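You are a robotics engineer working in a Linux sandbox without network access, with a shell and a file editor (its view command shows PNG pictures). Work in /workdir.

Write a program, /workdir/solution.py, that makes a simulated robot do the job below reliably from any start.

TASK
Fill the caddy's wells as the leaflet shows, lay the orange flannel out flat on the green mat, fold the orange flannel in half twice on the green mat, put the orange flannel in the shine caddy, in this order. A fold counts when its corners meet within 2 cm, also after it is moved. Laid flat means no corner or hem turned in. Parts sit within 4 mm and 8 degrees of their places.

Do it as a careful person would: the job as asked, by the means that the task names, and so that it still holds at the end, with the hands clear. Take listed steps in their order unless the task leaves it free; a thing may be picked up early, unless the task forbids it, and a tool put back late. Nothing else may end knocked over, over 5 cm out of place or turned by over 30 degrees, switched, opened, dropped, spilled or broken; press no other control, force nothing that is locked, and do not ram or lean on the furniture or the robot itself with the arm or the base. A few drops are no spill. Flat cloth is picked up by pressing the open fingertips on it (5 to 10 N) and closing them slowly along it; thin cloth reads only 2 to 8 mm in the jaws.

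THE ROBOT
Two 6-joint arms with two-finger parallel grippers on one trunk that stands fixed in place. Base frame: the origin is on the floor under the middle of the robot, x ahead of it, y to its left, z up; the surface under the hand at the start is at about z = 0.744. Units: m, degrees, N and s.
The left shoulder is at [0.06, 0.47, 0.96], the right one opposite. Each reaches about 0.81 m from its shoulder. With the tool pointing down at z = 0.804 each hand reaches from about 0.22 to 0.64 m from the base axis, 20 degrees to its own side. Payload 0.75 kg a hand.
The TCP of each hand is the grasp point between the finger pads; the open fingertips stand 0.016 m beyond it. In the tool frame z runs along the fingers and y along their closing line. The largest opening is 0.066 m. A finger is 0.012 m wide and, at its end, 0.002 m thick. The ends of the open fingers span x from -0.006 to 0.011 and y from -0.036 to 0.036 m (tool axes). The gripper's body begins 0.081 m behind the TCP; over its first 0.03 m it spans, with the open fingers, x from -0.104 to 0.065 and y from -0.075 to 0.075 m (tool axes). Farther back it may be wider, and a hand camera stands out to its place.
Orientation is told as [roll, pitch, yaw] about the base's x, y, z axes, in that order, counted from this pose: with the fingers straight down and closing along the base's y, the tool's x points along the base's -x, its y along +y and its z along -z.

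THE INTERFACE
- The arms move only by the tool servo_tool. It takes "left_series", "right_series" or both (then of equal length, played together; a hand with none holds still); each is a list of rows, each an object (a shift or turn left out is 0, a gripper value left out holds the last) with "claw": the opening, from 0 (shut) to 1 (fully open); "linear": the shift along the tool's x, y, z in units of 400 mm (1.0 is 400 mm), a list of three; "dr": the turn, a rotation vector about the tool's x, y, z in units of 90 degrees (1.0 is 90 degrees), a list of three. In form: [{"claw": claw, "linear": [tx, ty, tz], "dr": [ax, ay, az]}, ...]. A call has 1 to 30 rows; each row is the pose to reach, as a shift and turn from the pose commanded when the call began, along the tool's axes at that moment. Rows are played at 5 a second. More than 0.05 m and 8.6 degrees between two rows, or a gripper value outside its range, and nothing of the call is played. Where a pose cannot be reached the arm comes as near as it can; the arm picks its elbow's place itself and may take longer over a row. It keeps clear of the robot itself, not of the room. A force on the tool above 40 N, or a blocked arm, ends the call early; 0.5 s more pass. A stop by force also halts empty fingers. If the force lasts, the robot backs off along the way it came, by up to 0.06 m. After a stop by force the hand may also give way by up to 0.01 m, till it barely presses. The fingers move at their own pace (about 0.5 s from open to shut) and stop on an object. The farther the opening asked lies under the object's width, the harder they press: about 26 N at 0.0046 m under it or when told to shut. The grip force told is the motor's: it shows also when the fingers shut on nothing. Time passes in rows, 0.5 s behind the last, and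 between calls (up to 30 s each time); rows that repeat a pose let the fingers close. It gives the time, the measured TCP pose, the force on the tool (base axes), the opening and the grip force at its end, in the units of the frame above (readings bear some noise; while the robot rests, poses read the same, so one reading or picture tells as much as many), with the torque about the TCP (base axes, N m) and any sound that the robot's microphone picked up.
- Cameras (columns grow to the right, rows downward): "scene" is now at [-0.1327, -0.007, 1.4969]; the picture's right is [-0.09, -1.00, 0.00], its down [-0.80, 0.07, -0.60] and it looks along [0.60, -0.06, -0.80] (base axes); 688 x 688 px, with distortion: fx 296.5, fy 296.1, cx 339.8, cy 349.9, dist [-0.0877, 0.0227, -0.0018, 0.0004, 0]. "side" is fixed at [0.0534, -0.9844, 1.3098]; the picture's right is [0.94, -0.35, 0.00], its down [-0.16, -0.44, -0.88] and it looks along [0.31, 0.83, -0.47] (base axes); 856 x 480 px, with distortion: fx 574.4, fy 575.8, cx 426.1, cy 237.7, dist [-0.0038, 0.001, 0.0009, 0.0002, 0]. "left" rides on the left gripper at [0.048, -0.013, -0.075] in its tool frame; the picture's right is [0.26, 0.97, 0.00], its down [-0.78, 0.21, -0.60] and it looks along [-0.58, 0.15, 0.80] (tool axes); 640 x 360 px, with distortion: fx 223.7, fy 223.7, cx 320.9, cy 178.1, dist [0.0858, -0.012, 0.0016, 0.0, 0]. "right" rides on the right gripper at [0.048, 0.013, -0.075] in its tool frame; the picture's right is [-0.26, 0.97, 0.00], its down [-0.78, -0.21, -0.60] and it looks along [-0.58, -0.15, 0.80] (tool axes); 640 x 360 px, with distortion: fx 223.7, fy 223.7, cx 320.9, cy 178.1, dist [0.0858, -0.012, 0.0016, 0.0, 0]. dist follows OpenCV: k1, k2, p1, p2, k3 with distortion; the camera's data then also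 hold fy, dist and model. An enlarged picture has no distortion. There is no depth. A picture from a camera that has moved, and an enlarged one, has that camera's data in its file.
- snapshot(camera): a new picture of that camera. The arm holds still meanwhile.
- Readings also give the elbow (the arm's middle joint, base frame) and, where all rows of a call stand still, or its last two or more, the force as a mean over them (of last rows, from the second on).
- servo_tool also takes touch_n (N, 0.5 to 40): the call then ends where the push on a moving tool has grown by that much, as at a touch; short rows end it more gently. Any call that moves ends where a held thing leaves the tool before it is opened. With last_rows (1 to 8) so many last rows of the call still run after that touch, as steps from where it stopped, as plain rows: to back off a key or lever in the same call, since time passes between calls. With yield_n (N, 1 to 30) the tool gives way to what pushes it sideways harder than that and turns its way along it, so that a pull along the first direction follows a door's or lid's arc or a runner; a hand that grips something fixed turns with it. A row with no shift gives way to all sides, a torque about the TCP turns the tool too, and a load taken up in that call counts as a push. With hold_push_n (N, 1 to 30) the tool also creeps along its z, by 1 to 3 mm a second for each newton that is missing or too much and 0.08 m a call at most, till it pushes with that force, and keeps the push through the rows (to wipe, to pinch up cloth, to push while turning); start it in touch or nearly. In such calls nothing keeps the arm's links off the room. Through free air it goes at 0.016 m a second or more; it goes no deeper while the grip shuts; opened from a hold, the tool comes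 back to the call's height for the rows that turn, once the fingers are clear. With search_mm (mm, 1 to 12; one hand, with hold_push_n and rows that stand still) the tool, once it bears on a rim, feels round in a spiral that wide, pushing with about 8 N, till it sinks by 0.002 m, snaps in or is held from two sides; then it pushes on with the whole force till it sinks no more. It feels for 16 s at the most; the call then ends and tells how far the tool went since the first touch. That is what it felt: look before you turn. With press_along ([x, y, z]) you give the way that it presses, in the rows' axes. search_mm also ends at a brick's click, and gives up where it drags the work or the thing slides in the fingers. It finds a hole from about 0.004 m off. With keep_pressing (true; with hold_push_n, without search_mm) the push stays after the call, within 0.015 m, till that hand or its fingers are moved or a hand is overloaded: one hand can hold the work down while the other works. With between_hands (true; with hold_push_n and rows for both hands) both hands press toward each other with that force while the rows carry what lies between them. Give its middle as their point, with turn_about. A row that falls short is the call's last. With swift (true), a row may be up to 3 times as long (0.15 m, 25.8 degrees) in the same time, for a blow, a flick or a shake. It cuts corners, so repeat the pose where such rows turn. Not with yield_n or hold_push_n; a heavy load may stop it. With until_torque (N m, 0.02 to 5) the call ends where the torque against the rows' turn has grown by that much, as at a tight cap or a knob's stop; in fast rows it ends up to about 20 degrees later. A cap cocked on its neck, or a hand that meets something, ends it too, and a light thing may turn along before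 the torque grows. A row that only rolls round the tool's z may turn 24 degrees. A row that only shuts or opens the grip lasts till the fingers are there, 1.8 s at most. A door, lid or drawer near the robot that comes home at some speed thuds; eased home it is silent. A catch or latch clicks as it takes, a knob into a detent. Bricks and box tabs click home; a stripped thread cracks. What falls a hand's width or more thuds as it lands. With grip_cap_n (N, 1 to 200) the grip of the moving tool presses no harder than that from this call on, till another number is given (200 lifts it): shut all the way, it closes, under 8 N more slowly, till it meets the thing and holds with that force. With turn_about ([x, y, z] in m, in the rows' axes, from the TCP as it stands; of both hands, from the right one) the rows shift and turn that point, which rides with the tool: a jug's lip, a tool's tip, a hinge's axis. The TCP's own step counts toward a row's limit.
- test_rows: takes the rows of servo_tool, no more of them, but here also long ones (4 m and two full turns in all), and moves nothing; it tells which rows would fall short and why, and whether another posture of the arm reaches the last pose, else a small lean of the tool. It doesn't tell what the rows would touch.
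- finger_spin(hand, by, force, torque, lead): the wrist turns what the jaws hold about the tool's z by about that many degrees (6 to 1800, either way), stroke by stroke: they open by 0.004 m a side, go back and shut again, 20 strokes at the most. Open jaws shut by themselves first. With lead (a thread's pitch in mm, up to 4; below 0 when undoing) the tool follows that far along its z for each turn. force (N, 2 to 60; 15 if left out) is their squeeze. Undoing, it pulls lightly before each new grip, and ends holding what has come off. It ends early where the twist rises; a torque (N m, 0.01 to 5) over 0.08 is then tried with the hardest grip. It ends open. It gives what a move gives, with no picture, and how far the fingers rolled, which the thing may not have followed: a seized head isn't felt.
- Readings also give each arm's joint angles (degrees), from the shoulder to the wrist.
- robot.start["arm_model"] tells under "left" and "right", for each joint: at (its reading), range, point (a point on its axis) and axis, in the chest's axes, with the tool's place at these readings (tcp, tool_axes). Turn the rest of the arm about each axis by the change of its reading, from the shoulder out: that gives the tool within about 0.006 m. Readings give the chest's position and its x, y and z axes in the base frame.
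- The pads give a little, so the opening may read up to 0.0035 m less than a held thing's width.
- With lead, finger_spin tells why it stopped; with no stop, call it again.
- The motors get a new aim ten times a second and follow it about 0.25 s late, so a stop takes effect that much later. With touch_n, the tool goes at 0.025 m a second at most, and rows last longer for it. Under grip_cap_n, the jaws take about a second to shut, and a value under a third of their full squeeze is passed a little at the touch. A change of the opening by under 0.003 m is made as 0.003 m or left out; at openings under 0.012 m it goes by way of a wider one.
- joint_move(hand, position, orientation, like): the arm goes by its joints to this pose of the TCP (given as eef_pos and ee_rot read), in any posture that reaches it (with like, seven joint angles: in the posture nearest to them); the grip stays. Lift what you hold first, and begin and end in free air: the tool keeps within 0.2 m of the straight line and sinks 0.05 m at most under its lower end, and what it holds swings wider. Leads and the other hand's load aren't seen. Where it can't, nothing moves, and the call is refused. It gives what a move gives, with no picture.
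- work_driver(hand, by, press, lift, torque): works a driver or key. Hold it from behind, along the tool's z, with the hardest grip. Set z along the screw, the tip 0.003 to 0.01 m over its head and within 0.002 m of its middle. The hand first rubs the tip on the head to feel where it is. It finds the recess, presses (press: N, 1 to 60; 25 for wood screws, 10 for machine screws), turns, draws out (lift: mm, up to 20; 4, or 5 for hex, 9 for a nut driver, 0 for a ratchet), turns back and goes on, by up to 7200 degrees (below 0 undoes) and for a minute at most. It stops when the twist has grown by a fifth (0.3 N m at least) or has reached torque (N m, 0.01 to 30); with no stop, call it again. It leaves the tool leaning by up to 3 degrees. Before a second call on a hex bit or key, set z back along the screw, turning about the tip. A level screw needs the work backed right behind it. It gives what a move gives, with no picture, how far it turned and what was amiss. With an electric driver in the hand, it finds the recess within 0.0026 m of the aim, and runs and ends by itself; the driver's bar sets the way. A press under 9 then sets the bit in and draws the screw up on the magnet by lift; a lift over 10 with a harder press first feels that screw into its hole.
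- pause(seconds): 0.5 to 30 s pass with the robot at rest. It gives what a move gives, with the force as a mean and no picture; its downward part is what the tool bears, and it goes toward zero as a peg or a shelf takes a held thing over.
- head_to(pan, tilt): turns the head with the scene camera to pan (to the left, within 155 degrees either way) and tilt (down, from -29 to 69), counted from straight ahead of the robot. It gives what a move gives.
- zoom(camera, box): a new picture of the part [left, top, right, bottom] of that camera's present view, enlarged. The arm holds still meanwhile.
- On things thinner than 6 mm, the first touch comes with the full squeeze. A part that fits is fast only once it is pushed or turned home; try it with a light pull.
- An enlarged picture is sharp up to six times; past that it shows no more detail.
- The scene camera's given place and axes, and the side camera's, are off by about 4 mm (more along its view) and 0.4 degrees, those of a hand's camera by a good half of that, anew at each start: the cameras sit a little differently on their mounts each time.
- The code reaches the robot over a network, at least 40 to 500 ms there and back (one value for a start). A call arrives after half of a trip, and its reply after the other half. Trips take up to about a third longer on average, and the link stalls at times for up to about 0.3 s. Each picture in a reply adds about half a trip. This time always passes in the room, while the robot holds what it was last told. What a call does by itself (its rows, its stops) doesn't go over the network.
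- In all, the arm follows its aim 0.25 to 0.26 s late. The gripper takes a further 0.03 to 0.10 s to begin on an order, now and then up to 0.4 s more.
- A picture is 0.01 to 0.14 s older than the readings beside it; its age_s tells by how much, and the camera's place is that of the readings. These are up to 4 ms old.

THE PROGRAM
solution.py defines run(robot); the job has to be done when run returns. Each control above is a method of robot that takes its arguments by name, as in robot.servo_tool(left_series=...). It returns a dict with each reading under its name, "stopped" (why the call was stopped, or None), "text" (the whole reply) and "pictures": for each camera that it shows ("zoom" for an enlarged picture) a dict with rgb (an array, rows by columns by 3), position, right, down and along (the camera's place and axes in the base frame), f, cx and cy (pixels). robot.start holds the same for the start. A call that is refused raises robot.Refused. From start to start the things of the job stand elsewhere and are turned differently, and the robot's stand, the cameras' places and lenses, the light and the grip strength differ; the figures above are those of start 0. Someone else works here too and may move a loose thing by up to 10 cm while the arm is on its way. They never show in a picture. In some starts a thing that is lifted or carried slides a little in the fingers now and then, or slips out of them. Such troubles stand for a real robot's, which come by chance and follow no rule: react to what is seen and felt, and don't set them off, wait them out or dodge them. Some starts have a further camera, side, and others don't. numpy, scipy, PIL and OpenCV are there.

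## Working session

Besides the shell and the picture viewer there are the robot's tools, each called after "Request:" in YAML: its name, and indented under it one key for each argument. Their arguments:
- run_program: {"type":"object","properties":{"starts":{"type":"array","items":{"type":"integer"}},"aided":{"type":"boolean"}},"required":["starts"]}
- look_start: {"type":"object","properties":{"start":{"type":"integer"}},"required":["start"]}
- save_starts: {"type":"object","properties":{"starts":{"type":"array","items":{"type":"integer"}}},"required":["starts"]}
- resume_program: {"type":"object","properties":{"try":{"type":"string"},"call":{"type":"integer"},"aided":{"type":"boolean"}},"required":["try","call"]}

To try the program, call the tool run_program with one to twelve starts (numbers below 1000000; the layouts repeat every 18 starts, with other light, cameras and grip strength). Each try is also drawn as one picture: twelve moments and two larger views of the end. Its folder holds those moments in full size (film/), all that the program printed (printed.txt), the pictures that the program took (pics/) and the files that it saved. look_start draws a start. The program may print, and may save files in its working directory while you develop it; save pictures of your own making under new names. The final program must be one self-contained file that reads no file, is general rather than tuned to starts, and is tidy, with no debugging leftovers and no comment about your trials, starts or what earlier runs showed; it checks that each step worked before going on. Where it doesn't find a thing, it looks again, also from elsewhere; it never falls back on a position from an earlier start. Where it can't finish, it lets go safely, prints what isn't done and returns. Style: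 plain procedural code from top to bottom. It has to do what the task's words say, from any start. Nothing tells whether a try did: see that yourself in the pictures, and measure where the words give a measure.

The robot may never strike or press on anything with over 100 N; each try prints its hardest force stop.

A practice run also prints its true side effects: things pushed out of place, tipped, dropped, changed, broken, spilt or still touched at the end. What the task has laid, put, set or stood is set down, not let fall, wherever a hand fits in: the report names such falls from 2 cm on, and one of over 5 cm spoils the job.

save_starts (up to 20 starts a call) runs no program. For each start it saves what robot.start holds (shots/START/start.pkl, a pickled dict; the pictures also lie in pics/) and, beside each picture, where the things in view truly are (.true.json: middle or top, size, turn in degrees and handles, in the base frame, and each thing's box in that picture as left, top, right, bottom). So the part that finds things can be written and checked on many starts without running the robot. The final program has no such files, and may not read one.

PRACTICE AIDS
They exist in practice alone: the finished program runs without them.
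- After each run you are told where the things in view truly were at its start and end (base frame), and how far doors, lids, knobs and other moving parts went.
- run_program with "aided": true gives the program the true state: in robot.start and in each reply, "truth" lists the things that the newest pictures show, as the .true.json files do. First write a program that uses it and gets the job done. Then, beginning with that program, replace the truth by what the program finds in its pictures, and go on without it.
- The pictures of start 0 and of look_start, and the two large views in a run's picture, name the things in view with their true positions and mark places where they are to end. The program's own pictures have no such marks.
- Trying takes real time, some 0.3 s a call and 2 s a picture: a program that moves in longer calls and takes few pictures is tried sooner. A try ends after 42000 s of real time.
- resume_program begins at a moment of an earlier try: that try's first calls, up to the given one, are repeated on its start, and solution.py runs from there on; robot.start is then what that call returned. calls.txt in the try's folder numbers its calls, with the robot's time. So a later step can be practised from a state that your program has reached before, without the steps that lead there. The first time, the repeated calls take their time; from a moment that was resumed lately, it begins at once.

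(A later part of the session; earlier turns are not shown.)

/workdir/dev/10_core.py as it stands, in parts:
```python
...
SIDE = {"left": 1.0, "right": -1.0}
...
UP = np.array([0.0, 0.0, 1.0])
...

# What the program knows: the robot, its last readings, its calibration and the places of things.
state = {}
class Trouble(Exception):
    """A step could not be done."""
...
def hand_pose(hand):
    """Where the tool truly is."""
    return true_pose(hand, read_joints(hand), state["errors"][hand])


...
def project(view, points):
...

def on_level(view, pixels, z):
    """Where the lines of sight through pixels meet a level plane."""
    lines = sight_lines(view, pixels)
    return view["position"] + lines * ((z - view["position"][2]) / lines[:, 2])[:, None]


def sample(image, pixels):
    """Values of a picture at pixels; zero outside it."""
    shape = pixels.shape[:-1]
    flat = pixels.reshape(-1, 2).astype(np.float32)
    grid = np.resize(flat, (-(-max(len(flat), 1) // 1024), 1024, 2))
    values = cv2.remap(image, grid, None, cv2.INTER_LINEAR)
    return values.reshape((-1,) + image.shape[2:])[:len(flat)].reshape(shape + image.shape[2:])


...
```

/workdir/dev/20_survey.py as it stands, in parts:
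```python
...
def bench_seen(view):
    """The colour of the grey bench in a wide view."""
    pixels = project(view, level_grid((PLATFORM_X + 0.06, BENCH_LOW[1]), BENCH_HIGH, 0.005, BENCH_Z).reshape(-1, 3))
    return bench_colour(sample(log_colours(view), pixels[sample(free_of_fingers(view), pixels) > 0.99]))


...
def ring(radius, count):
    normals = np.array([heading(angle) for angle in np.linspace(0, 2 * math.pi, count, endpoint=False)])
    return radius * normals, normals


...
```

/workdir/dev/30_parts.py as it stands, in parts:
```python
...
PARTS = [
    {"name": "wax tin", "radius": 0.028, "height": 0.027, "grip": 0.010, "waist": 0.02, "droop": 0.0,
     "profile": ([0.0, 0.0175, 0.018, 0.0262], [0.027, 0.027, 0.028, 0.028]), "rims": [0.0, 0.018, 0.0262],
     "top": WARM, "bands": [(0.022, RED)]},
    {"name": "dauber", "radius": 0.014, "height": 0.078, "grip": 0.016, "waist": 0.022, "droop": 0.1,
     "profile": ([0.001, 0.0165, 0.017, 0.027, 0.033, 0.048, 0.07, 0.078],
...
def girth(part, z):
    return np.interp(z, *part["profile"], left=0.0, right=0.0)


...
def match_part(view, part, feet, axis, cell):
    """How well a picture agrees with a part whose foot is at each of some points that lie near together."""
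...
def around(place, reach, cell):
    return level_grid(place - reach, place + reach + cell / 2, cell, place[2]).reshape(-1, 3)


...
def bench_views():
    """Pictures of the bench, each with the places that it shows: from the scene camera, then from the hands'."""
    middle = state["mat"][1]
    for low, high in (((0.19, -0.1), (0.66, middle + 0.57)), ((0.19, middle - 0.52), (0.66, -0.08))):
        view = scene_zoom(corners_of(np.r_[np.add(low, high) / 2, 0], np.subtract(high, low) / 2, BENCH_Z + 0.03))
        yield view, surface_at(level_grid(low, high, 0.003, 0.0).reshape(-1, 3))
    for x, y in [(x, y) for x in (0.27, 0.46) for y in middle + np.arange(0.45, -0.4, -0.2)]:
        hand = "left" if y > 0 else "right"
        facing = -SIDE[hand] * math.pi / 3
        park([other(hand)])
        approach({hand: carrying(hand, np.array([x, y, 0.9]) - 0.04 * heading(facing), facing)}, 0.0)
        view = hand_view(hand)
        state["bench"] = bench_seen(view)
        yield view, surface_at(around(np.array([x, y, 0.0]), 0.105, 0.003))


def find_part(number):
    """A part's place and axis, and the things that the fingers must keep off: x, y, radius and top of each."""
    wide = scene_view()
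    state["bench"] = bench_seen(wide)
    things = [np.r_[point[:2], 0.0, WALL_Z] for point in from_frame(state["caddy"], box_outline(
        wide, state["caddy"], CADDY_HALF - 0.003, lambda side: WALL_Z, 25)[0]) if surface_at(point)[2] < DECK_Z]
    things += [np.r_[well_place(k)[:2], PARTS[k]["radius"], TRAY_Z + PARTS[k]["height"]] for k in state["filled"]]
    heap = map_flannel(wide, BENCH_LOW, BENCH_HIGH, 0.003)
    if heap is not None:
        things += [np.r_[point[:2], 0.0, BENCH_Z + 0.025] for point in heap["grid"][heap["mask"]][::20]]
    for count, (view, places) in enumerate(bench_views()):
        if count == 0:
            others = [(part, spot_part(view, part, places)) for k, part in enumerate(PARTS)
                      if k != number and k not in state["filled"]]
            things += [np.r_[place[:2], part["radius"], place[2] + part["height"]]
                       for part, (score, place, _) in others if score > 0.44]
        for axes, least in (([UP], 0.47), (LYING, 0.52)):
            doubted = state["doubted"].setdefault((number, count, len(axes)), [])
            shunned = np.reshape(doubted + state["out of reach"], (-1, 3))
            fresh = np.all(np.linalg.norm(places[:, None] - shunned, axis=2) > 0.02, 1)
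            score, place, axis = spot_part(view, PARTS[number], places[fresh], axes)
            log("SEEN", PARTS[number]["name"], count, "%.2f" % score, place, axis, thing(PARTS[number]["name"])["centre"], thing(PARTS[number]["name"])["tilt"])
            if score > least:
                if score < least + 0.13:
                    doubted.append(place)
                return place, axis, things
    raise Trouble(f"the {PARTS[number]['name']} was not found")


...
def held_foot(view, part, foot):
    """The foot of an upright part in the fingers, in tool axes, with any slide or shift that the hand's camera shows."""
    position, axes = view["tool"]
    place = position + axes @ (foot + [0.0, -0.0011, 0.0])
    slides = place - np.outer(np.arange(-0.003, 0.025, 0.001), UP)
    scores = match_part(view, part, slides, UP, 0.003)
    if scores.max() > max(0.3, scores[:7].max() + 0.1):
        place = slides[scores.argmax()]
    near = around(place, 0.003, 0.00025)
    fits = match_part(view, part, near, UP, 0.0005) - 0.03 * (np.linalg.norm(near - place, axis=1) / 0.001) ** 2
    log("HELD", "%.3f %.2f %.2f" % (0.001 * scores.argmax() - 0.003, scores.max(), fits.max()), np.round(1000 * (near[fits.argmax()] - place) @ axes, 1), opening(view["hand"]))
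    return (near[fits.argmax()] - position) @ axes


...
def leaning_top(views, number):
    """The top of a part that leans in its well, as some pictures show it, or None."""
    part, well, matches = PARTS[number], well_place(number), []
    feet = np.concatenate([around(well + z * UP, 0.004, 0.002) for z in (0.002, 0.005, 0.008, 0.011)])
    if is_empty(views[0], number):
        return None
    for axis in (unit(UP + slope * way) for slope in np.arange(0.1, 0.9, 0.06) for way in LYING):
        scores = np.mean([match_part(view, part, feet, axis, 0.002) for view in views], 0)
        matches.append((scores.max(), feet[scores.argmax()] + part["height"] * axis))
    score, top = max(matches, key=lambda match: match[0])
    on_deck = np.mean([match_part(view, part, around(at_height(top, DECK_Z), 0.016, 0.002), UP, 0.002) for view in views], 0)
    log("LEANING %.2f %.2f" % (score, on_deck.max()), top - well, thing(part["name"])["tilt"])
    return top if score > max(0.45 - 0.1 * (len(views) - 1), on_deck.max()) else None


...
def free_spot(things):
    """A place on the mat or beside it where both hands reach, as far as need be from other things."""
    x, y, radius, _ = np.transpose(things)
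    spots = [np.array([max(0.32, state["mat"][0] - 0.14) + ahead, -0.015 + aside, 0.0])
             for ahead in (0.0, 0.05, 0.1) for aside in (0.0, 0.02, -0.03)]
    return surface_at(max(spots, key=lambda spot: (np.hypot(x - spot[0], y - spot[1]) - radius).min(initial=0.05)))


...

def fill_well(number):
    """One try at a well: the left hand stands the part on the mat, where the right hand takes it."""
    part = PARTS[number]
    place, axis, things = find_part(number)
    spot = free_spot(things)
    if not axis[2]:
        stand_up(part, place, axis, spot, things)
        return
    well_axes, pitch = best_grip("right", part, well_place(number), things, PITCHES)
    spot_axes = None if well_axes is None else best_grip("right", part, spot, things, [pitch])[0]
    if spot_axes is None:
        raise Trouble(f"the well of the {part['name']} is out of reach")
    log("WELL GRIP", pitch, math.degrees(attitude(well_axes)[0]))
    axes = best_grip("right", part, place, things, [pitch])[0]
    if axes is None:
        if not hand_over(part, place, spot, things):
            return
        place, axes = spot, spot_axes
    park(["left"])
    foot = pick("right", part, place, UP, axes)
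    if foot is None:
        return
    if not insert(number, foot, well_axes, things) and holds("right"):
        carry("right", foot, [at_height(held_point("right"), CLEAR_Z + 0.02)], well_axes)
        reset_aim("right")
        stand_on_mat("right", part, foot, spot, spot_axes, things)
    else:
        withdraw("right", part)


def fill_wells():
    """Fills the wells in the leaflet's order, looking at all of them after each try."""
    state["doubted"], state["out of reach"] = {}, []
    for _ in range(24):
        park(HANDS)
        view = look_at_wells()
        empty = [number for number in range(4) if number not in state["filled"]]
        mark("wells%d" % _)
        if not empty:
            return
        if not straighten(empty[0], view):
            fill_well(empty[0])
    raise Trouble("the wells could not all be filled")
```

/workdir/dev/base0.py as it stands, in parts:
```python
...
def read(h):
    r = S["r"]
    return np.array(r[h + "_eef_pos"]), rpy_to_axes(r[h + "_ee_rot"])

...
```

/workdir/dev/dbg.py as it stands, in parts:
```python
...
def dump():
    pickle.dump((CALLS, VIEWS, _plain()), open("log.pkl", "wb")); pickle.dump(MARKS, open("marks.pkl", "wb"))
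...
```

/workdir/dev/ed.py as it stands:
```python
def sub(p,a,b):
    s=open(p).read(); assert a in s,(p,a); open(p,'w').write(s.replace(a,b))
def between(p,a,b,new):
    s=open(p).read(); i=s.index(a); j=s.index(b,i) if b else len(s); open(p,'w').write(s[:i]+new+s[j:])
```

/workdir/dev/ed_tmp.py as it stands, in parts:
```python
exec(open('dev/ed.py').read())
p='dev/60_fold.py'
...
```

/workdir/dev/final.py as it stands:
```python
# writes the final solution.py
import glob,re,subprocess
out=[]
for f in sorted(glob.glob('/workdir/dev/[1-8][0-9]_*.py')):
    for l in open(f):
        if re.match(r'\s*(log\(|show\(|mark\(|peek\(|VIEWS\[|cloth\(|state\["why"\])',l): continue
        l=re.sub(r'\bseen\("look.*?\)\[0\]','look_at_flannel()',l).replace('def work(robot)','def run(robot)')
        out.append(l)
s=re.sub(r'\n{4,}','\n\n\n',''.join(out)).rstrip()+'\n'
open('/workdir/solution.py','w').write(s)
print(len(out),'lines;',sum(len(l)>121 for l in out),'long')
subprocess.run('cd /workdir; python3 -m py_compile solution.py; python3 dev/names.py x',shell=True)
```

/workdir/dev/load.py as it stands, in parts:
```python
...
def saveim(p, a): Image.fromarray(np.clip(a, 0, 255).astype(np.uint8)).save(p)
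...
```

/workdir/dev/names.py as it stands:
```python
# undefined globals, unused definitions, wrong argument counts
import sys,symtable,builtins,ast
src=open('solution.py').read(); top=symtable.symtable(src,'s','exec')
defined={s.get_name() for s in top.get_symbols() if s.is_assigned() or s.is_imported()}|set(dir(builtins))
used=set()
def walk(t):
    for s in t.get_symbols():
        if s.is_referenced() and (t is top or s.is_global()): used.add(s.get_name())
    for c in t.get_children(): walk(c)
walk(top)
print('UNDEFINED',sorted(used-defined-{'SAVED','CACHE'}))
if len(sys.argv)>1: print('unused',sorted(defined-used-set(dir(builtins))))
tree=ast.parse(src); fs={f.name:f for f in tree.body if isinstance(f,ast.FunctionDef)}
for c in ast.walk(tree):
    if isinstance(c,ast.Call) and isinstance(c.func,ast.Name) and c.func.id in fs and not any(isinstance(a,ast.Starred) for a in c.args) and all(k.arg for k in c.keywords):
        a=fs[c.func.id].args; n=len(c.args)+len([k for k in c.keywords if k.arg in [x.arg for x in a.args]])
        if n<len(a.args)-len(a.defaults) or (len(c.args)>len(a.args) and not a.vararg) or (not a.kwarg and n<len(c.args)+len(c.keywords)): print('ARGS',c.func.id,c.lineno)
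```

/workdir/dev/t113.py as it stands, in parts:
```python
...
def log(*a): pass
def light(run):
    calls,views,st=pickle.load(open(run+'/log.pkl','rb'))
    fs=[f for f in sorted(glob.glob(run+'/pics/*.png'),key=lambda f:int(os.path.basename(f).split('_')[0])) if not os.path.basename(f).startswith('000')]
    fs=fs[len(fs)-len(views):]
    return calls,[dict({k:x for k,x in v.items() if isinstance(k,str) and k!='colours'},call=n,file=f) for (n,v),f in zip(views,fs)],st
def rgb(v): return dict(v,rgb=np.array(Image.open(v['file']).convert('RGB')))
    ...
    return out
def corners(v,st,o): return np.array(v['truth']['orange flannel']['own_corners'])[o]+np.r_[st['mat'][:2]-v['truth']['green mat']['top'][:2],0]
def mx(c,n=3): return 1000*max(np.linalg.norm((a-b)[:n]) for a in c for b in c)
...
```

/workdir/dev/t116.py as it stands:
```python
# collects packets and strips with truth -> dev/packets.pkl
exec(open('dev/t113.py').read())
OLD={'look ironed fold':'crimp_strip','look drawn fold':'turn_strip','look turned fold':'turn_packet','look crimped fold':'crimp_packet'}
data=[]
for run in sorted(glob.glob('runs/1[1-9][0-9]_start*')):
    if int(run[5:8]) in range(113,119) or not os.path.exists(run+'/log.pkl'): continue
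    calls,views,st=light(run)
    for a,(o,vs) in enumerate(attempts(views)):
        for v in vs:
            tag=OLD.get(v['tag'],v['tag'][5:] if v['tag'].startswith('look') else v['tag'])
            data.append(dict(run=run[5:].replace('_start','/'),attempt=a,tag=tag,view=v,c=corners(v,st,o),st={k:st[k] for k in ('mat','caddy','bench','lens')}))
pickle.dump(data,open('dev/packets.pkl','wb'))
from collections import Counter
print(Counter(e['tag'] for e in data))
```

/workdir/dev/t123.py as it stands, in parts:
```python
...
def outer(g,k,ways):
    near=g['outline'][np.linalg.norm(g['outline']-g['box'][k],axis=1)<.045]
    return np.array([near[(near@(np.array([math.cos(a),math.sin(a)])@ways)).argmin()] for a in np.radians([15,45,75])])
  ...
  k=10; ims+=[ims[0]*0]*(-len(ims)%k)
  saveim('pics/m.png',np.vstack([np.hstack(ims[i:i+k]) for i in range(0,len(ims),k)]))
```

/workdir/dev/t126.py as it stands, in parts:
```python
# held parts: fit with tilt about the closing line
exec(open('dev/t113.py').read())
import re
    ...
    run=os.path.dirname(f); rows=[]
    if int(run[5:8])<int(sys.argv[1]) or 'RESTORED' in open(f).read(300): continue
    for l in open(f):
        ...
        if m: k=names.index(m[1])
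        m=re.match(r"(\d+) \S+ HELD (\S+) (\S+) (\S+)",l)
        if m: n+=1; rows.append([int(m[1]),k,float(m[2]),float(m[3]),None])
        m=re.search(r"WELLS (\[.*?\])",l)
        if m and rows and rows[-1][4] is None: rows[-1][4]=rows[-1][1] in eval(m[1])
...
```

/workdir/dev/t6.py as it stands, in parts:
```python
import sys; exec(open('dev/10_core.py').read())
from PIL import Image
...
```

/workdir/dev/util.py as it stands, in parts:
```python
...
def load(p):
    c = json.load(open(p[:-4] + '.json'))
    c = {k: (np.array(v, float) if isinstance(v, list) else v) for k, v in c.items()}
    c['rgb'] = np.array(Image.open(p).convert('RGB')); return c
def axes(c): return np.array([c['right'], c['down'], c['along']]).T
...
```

```bash
cd /workdir && cat > dev/t127.py <<'E'
exec(open('dev/t113.py').read())
import re
names=[p['name'] for p in PARTS]; ims=[]; D=[]
for f in sorted(glob.glob('runs/1[12][0-9]_start*/log.txt')):
    run=os.path.dirname(f); rows=[]
    if 'RESTORED' in open(f).read(300) or not os.path.exists(run+'/log.pkl'): continue
    for l in open(f):
        m=re.search(r"CLOSE right (.*?) \d\.\d\d \[(.*?)\]",l)
        if m: k=names.index(m[1]); place=np.array(m[2].split(),float)
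        m=re.match(r"(\d+) \S+ gripped right",l)
        if m: g=int(m[1])
        m=re.match(r"(\d+) \S+ HELD (\S+) (\S+) (\S+)",l)
        if m: rows.append([int(m[1]),k,float(m[2]),float(m[3]),None,g,place])
        m=re.search(r"WELLS (\[.*?\])",l)
        if m and rows and rows[-1][4] is None: rows[-1][4]=rows[-1][1] in eval(m[1])
    if not rows: continue
    calls,views,st=light(run); state.update(st); V={v['call']:v for v in views}
    for call,k,slide,score,ok,g,place in [r for r in rows if r[0] in V]:
        state['readings']=calls[g-1][2]; p,R=hand_pose('right'); foot=(place-p)@R*[1,0,1]
        prev=[x for x in views if x['call']<call and 'hand' in x][-1]
        D.append(dict(run=run[5:].replace('_start','/'),k=k,slide=slide,score=score,ok=ok,foot=foot,view=V[call],bench=bench_seen(rgb(prev)),st={k:st[k] for k in ('mat','caddy')}))
pickle.dump(D,open('dev/held.pkl','wb')); print(len(D))
for e in D:
    if e['k']==1 and e['run'][:3] in ('119','121'):
        v=rgb(e['view']); t=v['truth']['dauber']; pos,axes=v['tool']; im=v['rgb'].copy()
        off=np.r_[e['st']['mat'][:2]-v['truth']['green mat']['top'][:2],0]
        d=np.array(t['centre'])+off-(pos+axes@e['foot']+.039*UP)
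        for z in PARTS[1]['rims']:
            for u in project(v,pos+axes@e['foot']+z*UP+ring(girth(PARTS[1],z),24)[0]): cv2.circle(im,tuple(int(x) for x in u),0,(0,255,255),-1)
        im=im[70:330,260:390].copy(); cv2.putText(im,'%s %.0f %.2f'%(e['run'],1000*e['slide'],e['score']),(2,12),0,.4,(255,255,0),1,cv2.LINE_AA); cv2.putText(im,'tilt %d dz %.0f %s'%(t['tilt'],1000*d[2],str(e['ok'])[0]),(2,26),0,.4,(255,255,0),1,cv2.LINE_AA); ims.append(im)
k=10; ims+=[ims[0]*0]*(-len(ims)%k)
saveim('pics/m.png',np.vstack([np.hstack(ims[i:i+k]) for i in range(0,len(ims),k)]))
E
python3 dev/t127.py
```

```text
272
```

View /workdir/pics/m.png

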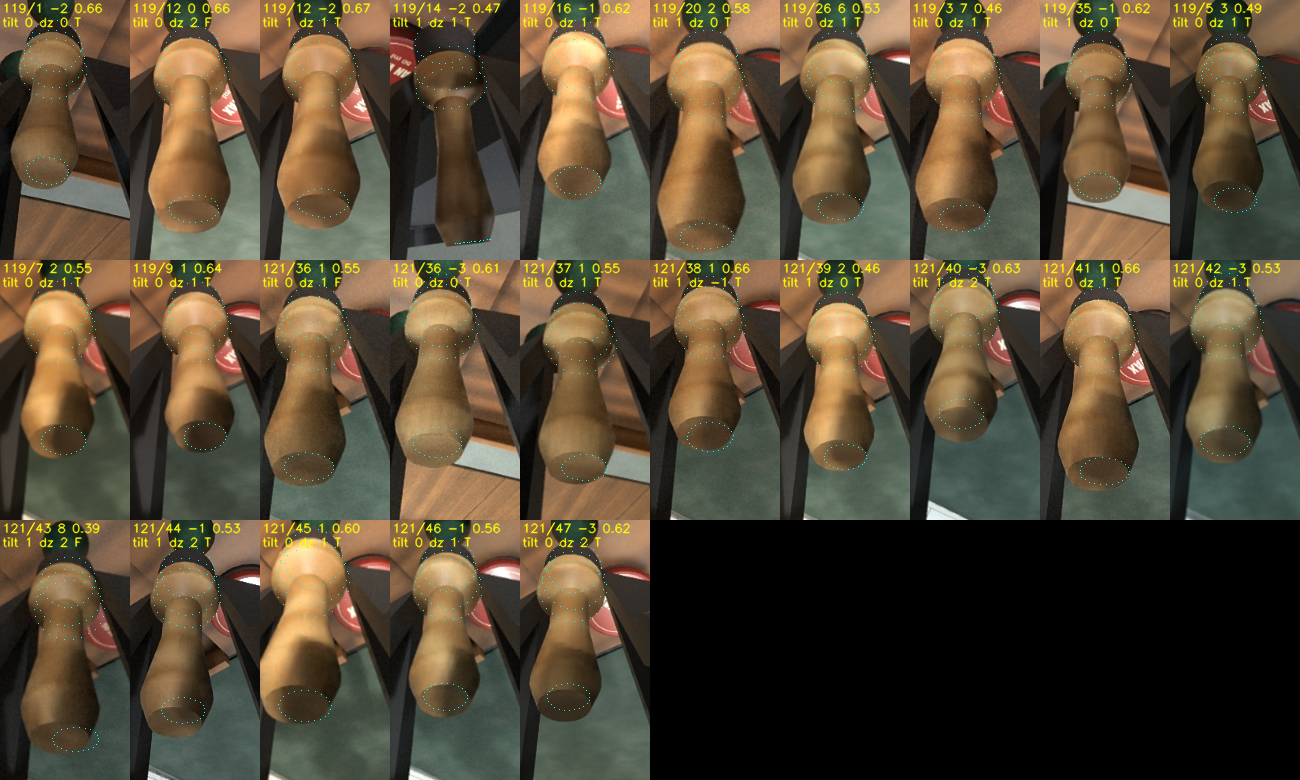

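```bash
cd /workdir && cat > dev/t128.py <<'E'
exec(open('dev/t113.py').read())
D=pickle.load(open('dev/held.pkl','rb')); R=[]
for e in D:
    state.update(e['st'],bench=e['bench']); v=rgb(e['view']); part=PARTS[e['k']]; t=v['truth'][part['name']]; pos,axes=v['tool']
    place=pos+axes@(e['foot']+[0,-.0011,0]); true=1000*(place[2]+part['height']/2-t['centre'][2])+1
    zs=np.arange(-.003,.025,.001)
    S=np.array([match_part(v,part,around(place-z*UP,.003,.001),UP,0.002) for z in zs])
    R.append((e['run'],e['k'],true,1000*e['slide'],S,t['tilt'],e['ok']))
pickle.dump(R,open('/tmp/R.pkl','wb'))
E
time python3 dev/t128.py; cat > dev/t129.py <<'E'
import pickle,numpy as np
R=pickle.load(open('/tmp/R.pkl','rb')); zs=np.arange(-3,25); g=np.mgrid[-3:4,-3:4].reshape(2,-1); r2=(g**2).sum(0)
def est(S,pen,margin):
    s=(S-pen*r2).max(1); return zs[s.argmax()] if s.max()>max(.3,s[:7].max()+margin) else 0
print('old',[(sum(abs(r[2]-(r[3] if r[3]>4 else 0))>4.5 for r in R if r[1]==k)) for k in range(4)],'true slides',[sum(r[2]>4 for r in R if r[1]==k) for k in range(4)])
for pen in (0,.005,.015):
  for m in (.02,.05,.1):
    print(pen,m,[(sum(est(r[4],pen,m)-r[2]>4.5 for r in R if r[1]==k),sum(est(r[4],pen,m)-r[2]<-4.5 for r in R if r[1]==k)) for k in range(4)])
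for r in R:
    s=(r[4]-.005*r2).max(1)
    if r[2]>3.5 or est(r[4],.005,.03)>0: print(r[0],r[1],'true %.0f old %.0f new %d %.2f/%.2f tilt %d'%(r[2],r[3],zs[s.argmax()],s.max(),s[:7].max(),r[5]),r[6])
E
python3 dev/t129.py | sed 's/np.int64//g'
```

```text
old [(17), (11), (3), (3)] true slides [(2), (0), (3), (5)]
0 0.02 [((2), (0)), ((0), (0)), ((0), (0)), ((0), (1))]
0 0.05 [((1), (0)), ((0), (0)), ((0), (0)), ((0), (1))]
0 0.1 [((1), (0)), ((0), (0)), ((0), (0)), ((0), (1))]
0.005 0.02 [((1), (0)), ((0), (0)), ((0), (0)), ((0), (1))]
0.005 0.05 [((1), (0)), ((0), (0)), ((0), (0)), ((0), (1))]
0.005 0.1 [((1), (0)), ((0), (0)), ((0), (0)), ((0), (2))]
0.015 0.02 [((1), (0)), ((1), (0)), ((0), (0)), ((0), (1))]
0.015 0.05 [((1), (0)), ((0), (0)), ((0), (0)), ((0), (1))]
0.015 0.1 [((1), (0)), ((0), (0)), ((0), (1)), ((0), (2))]
110/1 3 true 5 old 3 new 3 0.63/0.63 tilt 1 True
110/7 3 true 4 old 3 new 3 0.57/0.57 tilt 0 True
111/7 3 true 4 old 4 new 4 0.54/0.53 tilt 1 True
112/24 1 true 4 old 5 new 3 0.56/0.56 tilt 1 True
112/3 0 true 17 old 16 new 16 0.83/0.55 tilt 0 True
112/31 2 true 4 old 7 new 4 0.88/0.83 tilt 0 True
112/31 3 true 4 old 6 new 7 0.78/0.48 tilt 3 True
119/1 2 true 9 old 9 new 8 0.85/0.69 tilt 0 True
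120/22 0 true 17 old 12 new 16 0.64/0.53 tilt 0 False
121/36 2 true 5 old 3 new 6 0.85/0.73 tilt 0 True
121/38 3 true 5 old 2 new 4 0.46/0.36 tilt 1 True
121/46 3 true 7 old 7 new 6 0.50/0.33 tilt 0 True
real	0m25.269s
user	0m24.423s
sys	0m0.770s
```

```bash
cd /workdir && cat > /tmp/p.py <<'E'
exec(open('dev/ed.py').read())
p='dev/30_parts.py'
between(p,'    slides = place - np.outer(','    near = around(place, 0.003, 0.00025)','''    slides = np.array([around(place - slide * UP, 0.004, 0.001) for slide in np.arange(-0.003, 0.025, 0.001)])
    scores = ([match_part(view, part, feet, UP, 0.002) for feet in slides]
              - 0.004 * (np.linalg.norm((slides[0] - place)[:, :2], axis=1) / 0.001) ** 2)
    if scores.max() > max(0.3, scores[:7].max() + 0.04):
        log("SLID", 1000 * (slides.reshape(-1, 3)[scores.argmax()] - place))
        place = slides.reshape(-1, 3)[scores.argmax()]
''')
sub(p,'0.001 * scores.argmax() - 0.003','0.001 * scores.max(1).argmax() - 0.003')
sub(p,'''    for x, y in [(x, y) for x in (0.27, 0.46) for y in middle + np.arange(0.45, -0.4, -0.2)]:
        hand = "left" if y > 0 else "right"
        facing = -SIDE[hand] * math.pi / 3
''','''    for x, y, angle in [(x, middle + y, angle) for x, first, angle in ((0.27, 0.45, 1.05), (0.46, 0.45, 1.05), (0.35, 0.55, 2.2))
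                        for y in np.arange(first, -0.46, -0.2)]:
        hand = "left" if y > 0 else "right"
        facing = -SIDE[hand] * angle
''')
sub(p,'''x, y, radius and top of each."""
    wide''','''x, y, radius and top of each.

    None if it is not found."""
    wide''')
sub(p,'''    raise Trouble(f"the {PARTS[number]['name']} was not found")''','''    return None''')
sub(p,'''def fill_well(number):''','''def fill_well(number, place, axis, things):''')
sub(p,'''    part = PARTS[number]
    place, axis, things = find_part(number)
    spot = free_spot(things)
''','''    part, spot = PARTS[number], free_spot(things)
''')
sub(p,'''    """Fills the wells in the leaflet's order, looking at all of them after each try."""''','''    """Fills the wells in the leaflet's order, looking at all of them after each try.

    A part that cannot be seen from anywhere waits till those that may hide it are gone."""''')
sub(p,'''            fill_well(empty[0])
''','''            for number in empty:
                found = find_part(number)
                if found is not None:
                    fill_well(number, *found)
                    break
            else:
                raise Trouble(f"the {PARTS[empty[0]]['name']} was not found")
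''')
between('dev/10_core.py','def on_level(','def sample(','')
E
python3 /tmp/p.py; cat dev/t115.py; sed -i "s/if int(run\[5:8\]) in range(113,119)/if int(run[5:8]) in [*range(113,119),120]/" dev/t116.py; python3 dev/t116.py | cut -c1-300
cat > dev/t130.py <<'E'
# rows of views per attempt: t130.py tags size run.attempt...
exec(open('dev/t113.py').read())
data=pickle.load(open('dev/packets.pkl','rb')); tags=sys.argv[1].split(','); S=int(sys.argv[2]); rows=[]
for key in sys.argv[3:]:
    es=[e for e in data if '%s.%d'%(e['run'],e['attempt'])==key]; row=[]
    for t in tags:
        m=[e for e in es if e['tag']==t.rstrip('0123')]; i=int(t[-1]) if t[-1] in '0123' else -1
        if len(m)<=max(i,0): row.append(np.zeros((S,S,3),np.uint8)); continue
        im=rgb(m[i]['view'])['rgb']
        if im.shape[1]>im.shape[0]: im=im[:,140:500]
        elif t not in('taut','lifted'): h=im.shape[0]//8; im=im[h:-h,h:-h]
        im=cv2.resize(im,(S,S),interpolation=cv2.INTER_AREA); cv2.putText(im,key+' '+t,(2,12),0,.4,(255,255,0),1,cv2.LINE_AA); row.append(im)
    rows.append(np.hstack(row))
saveim('pics/m.png',np.vstack(rows))
E
python3 dev/t130.py "turn_strip,taut,s laid0,s laid,second_fold,crimp_packet" 250 121/40.0 121/40.2 121/40.3 121/45.1 121/45.2 121/36.1
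```

```text
# raw crops round the true corners for every attempt: t115.py tag half_size px runs...   (L1 blue, L2 green, L3 cyan, L4 white)
exec(open('dev/t113.py').read())
tag=sys.argv[1]; w=float(sys.argv[2]); n=int(sys.argv[3]); cols=[]
for run in sys.argv[4:]:
    calls,views,st=light(run); state.update(st)
    for a,(o,vs) in enumerate(attempts(views)):
        v=[v for v in vs if v['tag'][5:].startswith(tag)]
        if not v: continue
        v=rgb(v[-1]); c=corners(v,st,o); mid=np.median(c,0); m=np.array(v['truth']['orange flannel']['centre'])
        mid=mid+min(w*.6,.095)*level(m-mid)
        p=project(v,mid); r=w*v['f']/np.linalg.norm(mid-v['position']); s=n/2/r
        M=np.array([[s,0,n/2-s*p[0]],[0,s,n/2-s*p[1]]]); im=cv2.warpAffine(v['rgb'],M,(n,n),flags=cv2.INTER_CUBIC)
        for q,col in zip(project(v,c),((0,0,255),(0,200,0),(0,255,255),(255,255,255))): cv2.circle(im,tuple(int(a) for a in M@np.r_[q,1]),2,col,-1)
        cv2.putText(im,'%d.%d max %.0f'%(num(run),a,mx(c)),(2,12),0,.45,(255,255,0),1,cv2.LINE_AA); cols.append(im)
k=min(len(cols),int(1800/n)); cols+=[cols[0]*0]*(-len(cols)%k)
saveim('pics/m.png',np.vstack([np.hstack(cols[i:i+k]) for i in range(0,len(cols),k)]))
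Counter({'taut': 137, 's laid': 123, 'laid': 102, 'crimp_packet': 82, 'crimp_strip': 71, 'round smooth': 70, 'first_fold': 70, 'lifted': 68, 'second_fold': 68, 'turn_strip': 67, 'turn_packet': 66, 'stow': 52, 'stroke_strip': 40, 'stroke_packet': 38, 'stroked fold': 34, 's first left': 12, 's first r
```

View /workdir/pics/m.png

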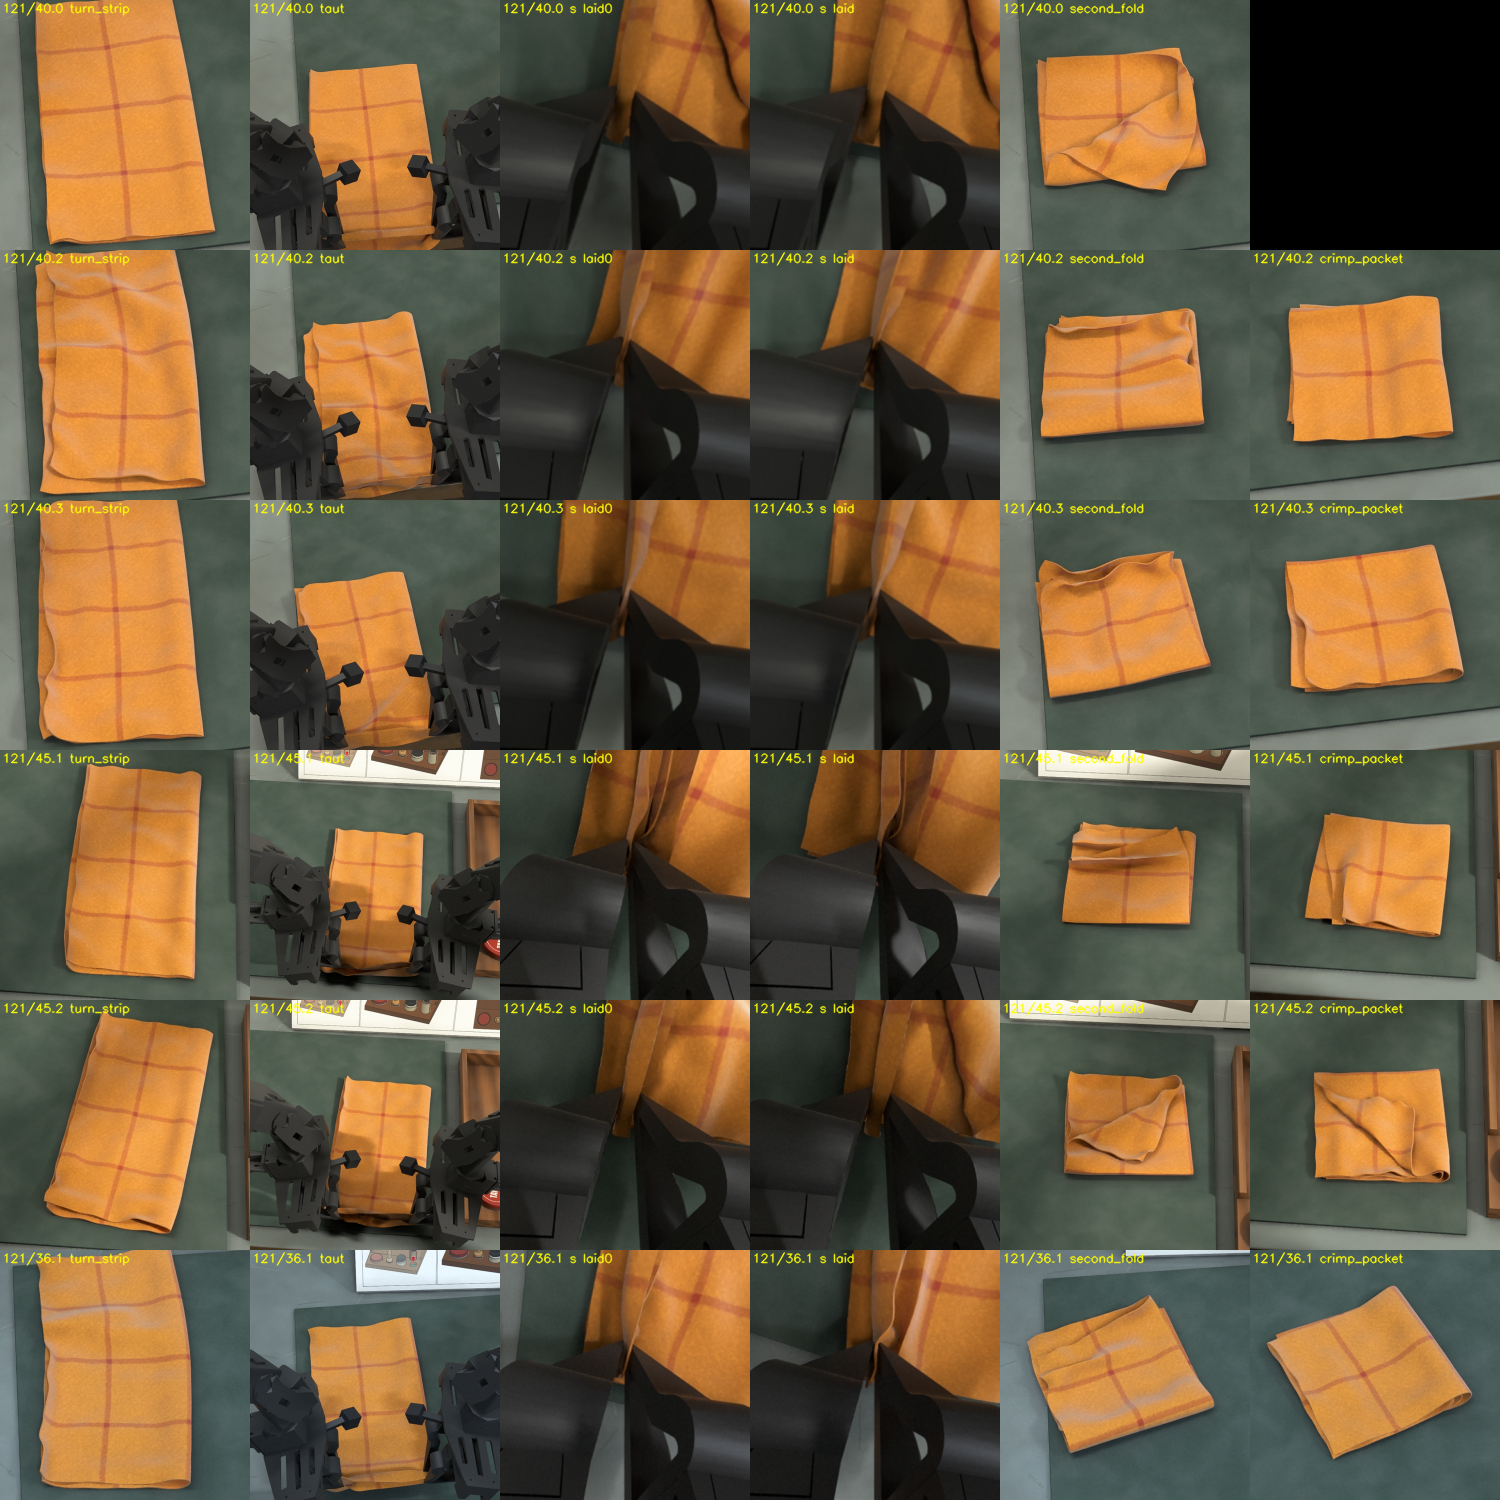

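```bash
cd /workdir && python3 dev/final.py && awk 'length>120{print NR": "$0}' solution.py
```

```text
UNDEFINED []
unused ['run', 'sight_lines']
2651 lines; 69 long
192:     heights = [(position + axes @ FINGERTIP)[2] for position, axes in (pose_of(hand, q + step) for step in 1e-5 * np.eye(7, 6))]
600:     good = ahead & (np.minimum(before, after) > 0) & (peak >= np.maximum(before, after)) & usable[:, len(offsets) // 2 - 4]
617:         like_mat = (np.ptp(tint, axis=-1) < 0.14) & (tint[..., 0] - tint[..., 1] < 0.075) & (np.abs(tint.mean(-1)) < 0.5)
878:     return bool(hull[:, 2].min() > MAT_Z + 0.006 and not np.any((both[:, 0] < PLATFORM_X) & (both[:, 2] < PLATFORM_Z + 0.005))
906:     ways = np.array([heading(angle) + slope * UP for angle in np.arange(0, 6.3, 0.1) for slope in (-0.4, -0.2, 0, 0.2, 0.4)]).T
911:     """Poses of both hands, each for a point, a facing and a tilt. They lean outward till they are clear of each other."""
1085:     for x, y, angle in [(x, middle + y, angle) for x, first, angle in ((0.27, 0.45, 1.05), (0.46, 0.45, 1.05), (0.35, 0.55, 2.2))
1135:     """The foot of an upright part in the fingers, in tool axes, with any slide or shift that the hand's camera shows."""
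1183:     on_deck = np.mean([match_part(view, part, around(at_height(top, DECK_Z), 0.016, 0.002), UP, 0.002) for view in views], 0)
1392:                for pitch in PITCHES for side in (1, -1) if abs(wrapped(bearing(top - well) + side * angle - natural)) < 2.1]
1393:     axes = next((axes for axes in options if all(is_free("right", *tips_at(point, axes)) for point in (top, end))), None)
1492:     """The warmth, redness and glow seen at points. The flannel's warmth is over 1 where it faces the camera, less on folds."""
1509:     over_caddy = np.all(np.abs(to_frame(state["caddy"], grid)[..., :2] - [0.008, -0.008]) < CADDY_HALF + 0.012 + cell, -1)
1516:     return {"view": view, "grid": grid, "warmth": warmth, "stripes": stripes_in(warmth, redness, mask), "mask": filled(mask)}
1537:     """How far each value stands out over those seven cells to both sides of it, in rows that are cut short by as much."""
1545:     lines = start + np.linspace(0.04, 0.96, 60)[:, None, None] * (end - start) + depths[:, None] * np.cross(UP, unit(end - start))
1566:     points = starts[..., None, None, :] + reaches[:, None, None] * ways + np.c_[[-0.007, 0.0, 0.007]] * np.cross(UP, ways)
1575:     contrast = stripe_contrast(flannel, outline[:, None], course[:, None] + math.pi / 2 + slants, np.arange(0.004, 0.032, 0.002))
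1582:     return crossing, np.clip(2 * beside, 0, 1), mapped(flannel, "warmth", outline + 0.003 * inward) - np.percentile(flannel["warmth"][flannel["mask"]], 60)
1627:     return left, right, max(*gaps, np.abs(dent_depths(flannel, left, right)[6:-6]).max(), 0.7 * abs(ends[0] - ends[1] - FLANNEL),
1656:         profile = gaussian_filter1d(np.bincount(bins, redness, 301), 1.5) - gaussian_filter1d(np.bincount(bins, redness, 301), 8)
1657:         comb = sum(profile[150 + step - 37:150 + step + 38] for step in round(STRIPE_STEP / CELL) * np.array([-1, 0, 1]))
1658:         found.append((comb.max() / redness.size / redness.std(), angle, (comb.argmax() - 37) * CELL + flannel["middle"] @ heading(angle)))
1664:     """Where the stripes say that the corners of a nearly open flannel belong, in the order of its box; and how clearly."""
1665:     lines, clearness = zip(*(middle_line(flannel, flannel["frame"][2] + np.radians(about + np.arange(-20, 20, 0.5))) for about in (0, 90)))
1672:     """The places just inside the hems that lie bare, worst first: each with how far the flannel is from it, and which way."""
1682:             beyond = place + 0.01 * level(offsets[distances.argmin()] + 0.001 * level(place - square.mean(0))) - flannel["outline"]
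1750:         aims[hand] = [blend(hand, first, motor_aim(hand, q, state["going"][hand]), share, False) for share in (0.25, 0.5, 0.75, 1.0)]
1755:     """Brings the pressing jaws slowly to a width, while each hand moves by its shift. Near their end they shut at once."""
1762:         if not follow({hand: [shifted(starts[hand], shift * share) for share in shares] for hand, shift in shifts.items()},
1840: BRUSH = ((-0.087, 0.042), (-0.087, 0.022), (-0.04, 0.009), (0.008, -0.004), (0.053, -0.036), (0.097, -0.077), (0.14, -0.108),
1856:     """A pose with the jaws across a hem, their middle so deep inside a spot, or None. With a roll, the outer finger bears.
1895:                                 -SIDE[hand] * abs(pitch) * heading(yaw + math.pi / 2)) for hand, point in zip(HANDS, points)})
1900:     return hem_poses(from_frame(place, [[reach, SIDE[hand] * hold[0] / 2, MAT_Z + height] for hand in HANDS]), place[2], hold[1])
1927:     path = [hem_hold(peeled, 0.0, 0.18, hold)] + [hem_hold(peeled + share * way, 0.0, height, hold) for share in np.linspace(0, 1, 5)]
1978:     """The spots for both hands, these gaps from the ends of the near hem. Where it is raised, its stripe tells its place."""
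1981:     depths = np.minimum(np.median([dents[3:15], dents[-15:-3]], 1), stripe_depths(flannel, left, right)[::2] - FIRST_STRIPE + 0.005)
1993:     """One finger of each hand holds the cloth down while the other strokes it outward, till the jaws stand open at their pose."""
2021:     """One hand comes down on a raised hem from behind, pinches a low ridge there and opens it, so that the hem stays down."""
2055:     return np.r_[from_frame(state["mat"], np.clip(wanted, (-0.038, -0.038, 0.0), (0.042, 0.038, 0.0)))[:2], state["mat"][2]]
2071:     return flannel["area"] > 0.82 * FLANNEL ** 2 and flannel["clearness"] > 0.0078 and all(flaw[0] < 0.07 for flaw in flaws)
2075:     return is_open(flannel) and flannel["area"] > 0.98 * FLANNEL ** 2 and all(flaw[0] < 0.005 for flaw in flaws_of(flannel))
2083:     """Whether the open flannel lies at its place, or so near it that both hands can work on its far and its near hem."""
2094:     rolls = [wrapped(angle - bearing(outward(hand, place))) for angle, place in ((facing_of(hand), point), (facing, start))]
2101:                    for share, height in ((0.3, 0.3), (0.58, 0.23), (0.82, 0.11), (0.93, 0.035), (1.0, 0.012))]}, step=0.03)
2116:     """One hand lifts the flannel by its top layer, far from its middle and rather this way, and trails it between the arms."""
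2152:     """The width of a strip that is turned in along the side at the start of a hem and at its end, of a nearly open flannel."""
2160:     """Both hands lift the flannel by the ends of a hem and lay it down away from the robot. False if they have no room."""
2178:     """Turns the flannel over by a likely hem, or draws a much likelier one within reach. False if neither can be done."""
2211:     """One hand holds down a far corner while the other stretches the short diagonal from there. False if they can't reach."""
2219:     """Puts the open flannel in its place, strokes out what is turned in on top, irons the hem that was held and pulls it square.
2231:             if not (is_flat(flannel) and abs(skew_of(flannel)) > 0.008 and stretches < 4 and square_up(flannel, 0.004 * stretches)):
2256: # The way of the hands over the fold: reach beyond it and height, as shares of the cloth's length from there to the jaws.
2263:     """An enlarged view of the bench between two reaches beyond a frame, and the low and the high corner of that region."""
2264:     region = corners_of(np.r_[from_frame(start, [(near + far) / 2, 0.0, 0.0])[:2], start[2]], ((far - near) / 2, width / 2), CLOTH_Z)
2276:     start = np.r_[min(0.275, state["mat"][0] - 0.087), on_mat(flannel["middle"], flannel["sides"][1:3] / 2)[1], state["mat"][2]]
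2285:     That is square to the stripe. The doubled flannel is folded along its length instead, so that its open corners meet."""
2290:     across, along = (middle_line(flannel, start[2] + np.radians(about + np.arange(-12, 12, 0.25)))[0] for about in (0, 90))
2303:     """Poses of the hands on their way over the fold to two ends. With a peel, they go higher and roll the fold further on."""
2305:     return [hem_poses(ends + np.outer(lengths, (reach - 1) * heading(yaw) + height * UP) + more * (heading(yaw) + UP), yaw, pitch)
2316:     edge = np.median(reaches[(opened(~is_cloth, 5) & (reaches > 0.004)[:, None] | (reaches > 0.055)[:, None]).argmax(0)])
2362:     poses = next(filter(None, (hem_grips(spots, pitch, roll=3.5 * doubled, depth=depth) for depth in np.arange(0.01, 0.026, 0.003))), None)
2402:                      stripe_depths(flannel, corner + 0.025 * ways[0], corner + 0.115 * ways[0], parts, 0.042)]) - FIRST_STRIPE
2412:     """The spot at a top corner's end of the hem that lies across the side toward the next corner (way 1) or the last (-1)."""
2447:     path = [pressing("right", start + math.sin(angle) * (end - start), facing + angle) for angle in np.linspace(0, math.pi / 2, 9)]
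2478:     """A fine grid of places so far along both sides from a corner of the box, and how steeply the shade changes along each."""
2485:     """How far apart the layers' corners show at a corner of the box. The top layer is the smooth patch within all edges."""
2504:     """Whether the top layer's stripes put its corner over the outermost one, and the corners show within this spread."""
2542:     """The right hand pinches the closed corner, which keeps the layers together, and draws the flannel into the tray."""
```

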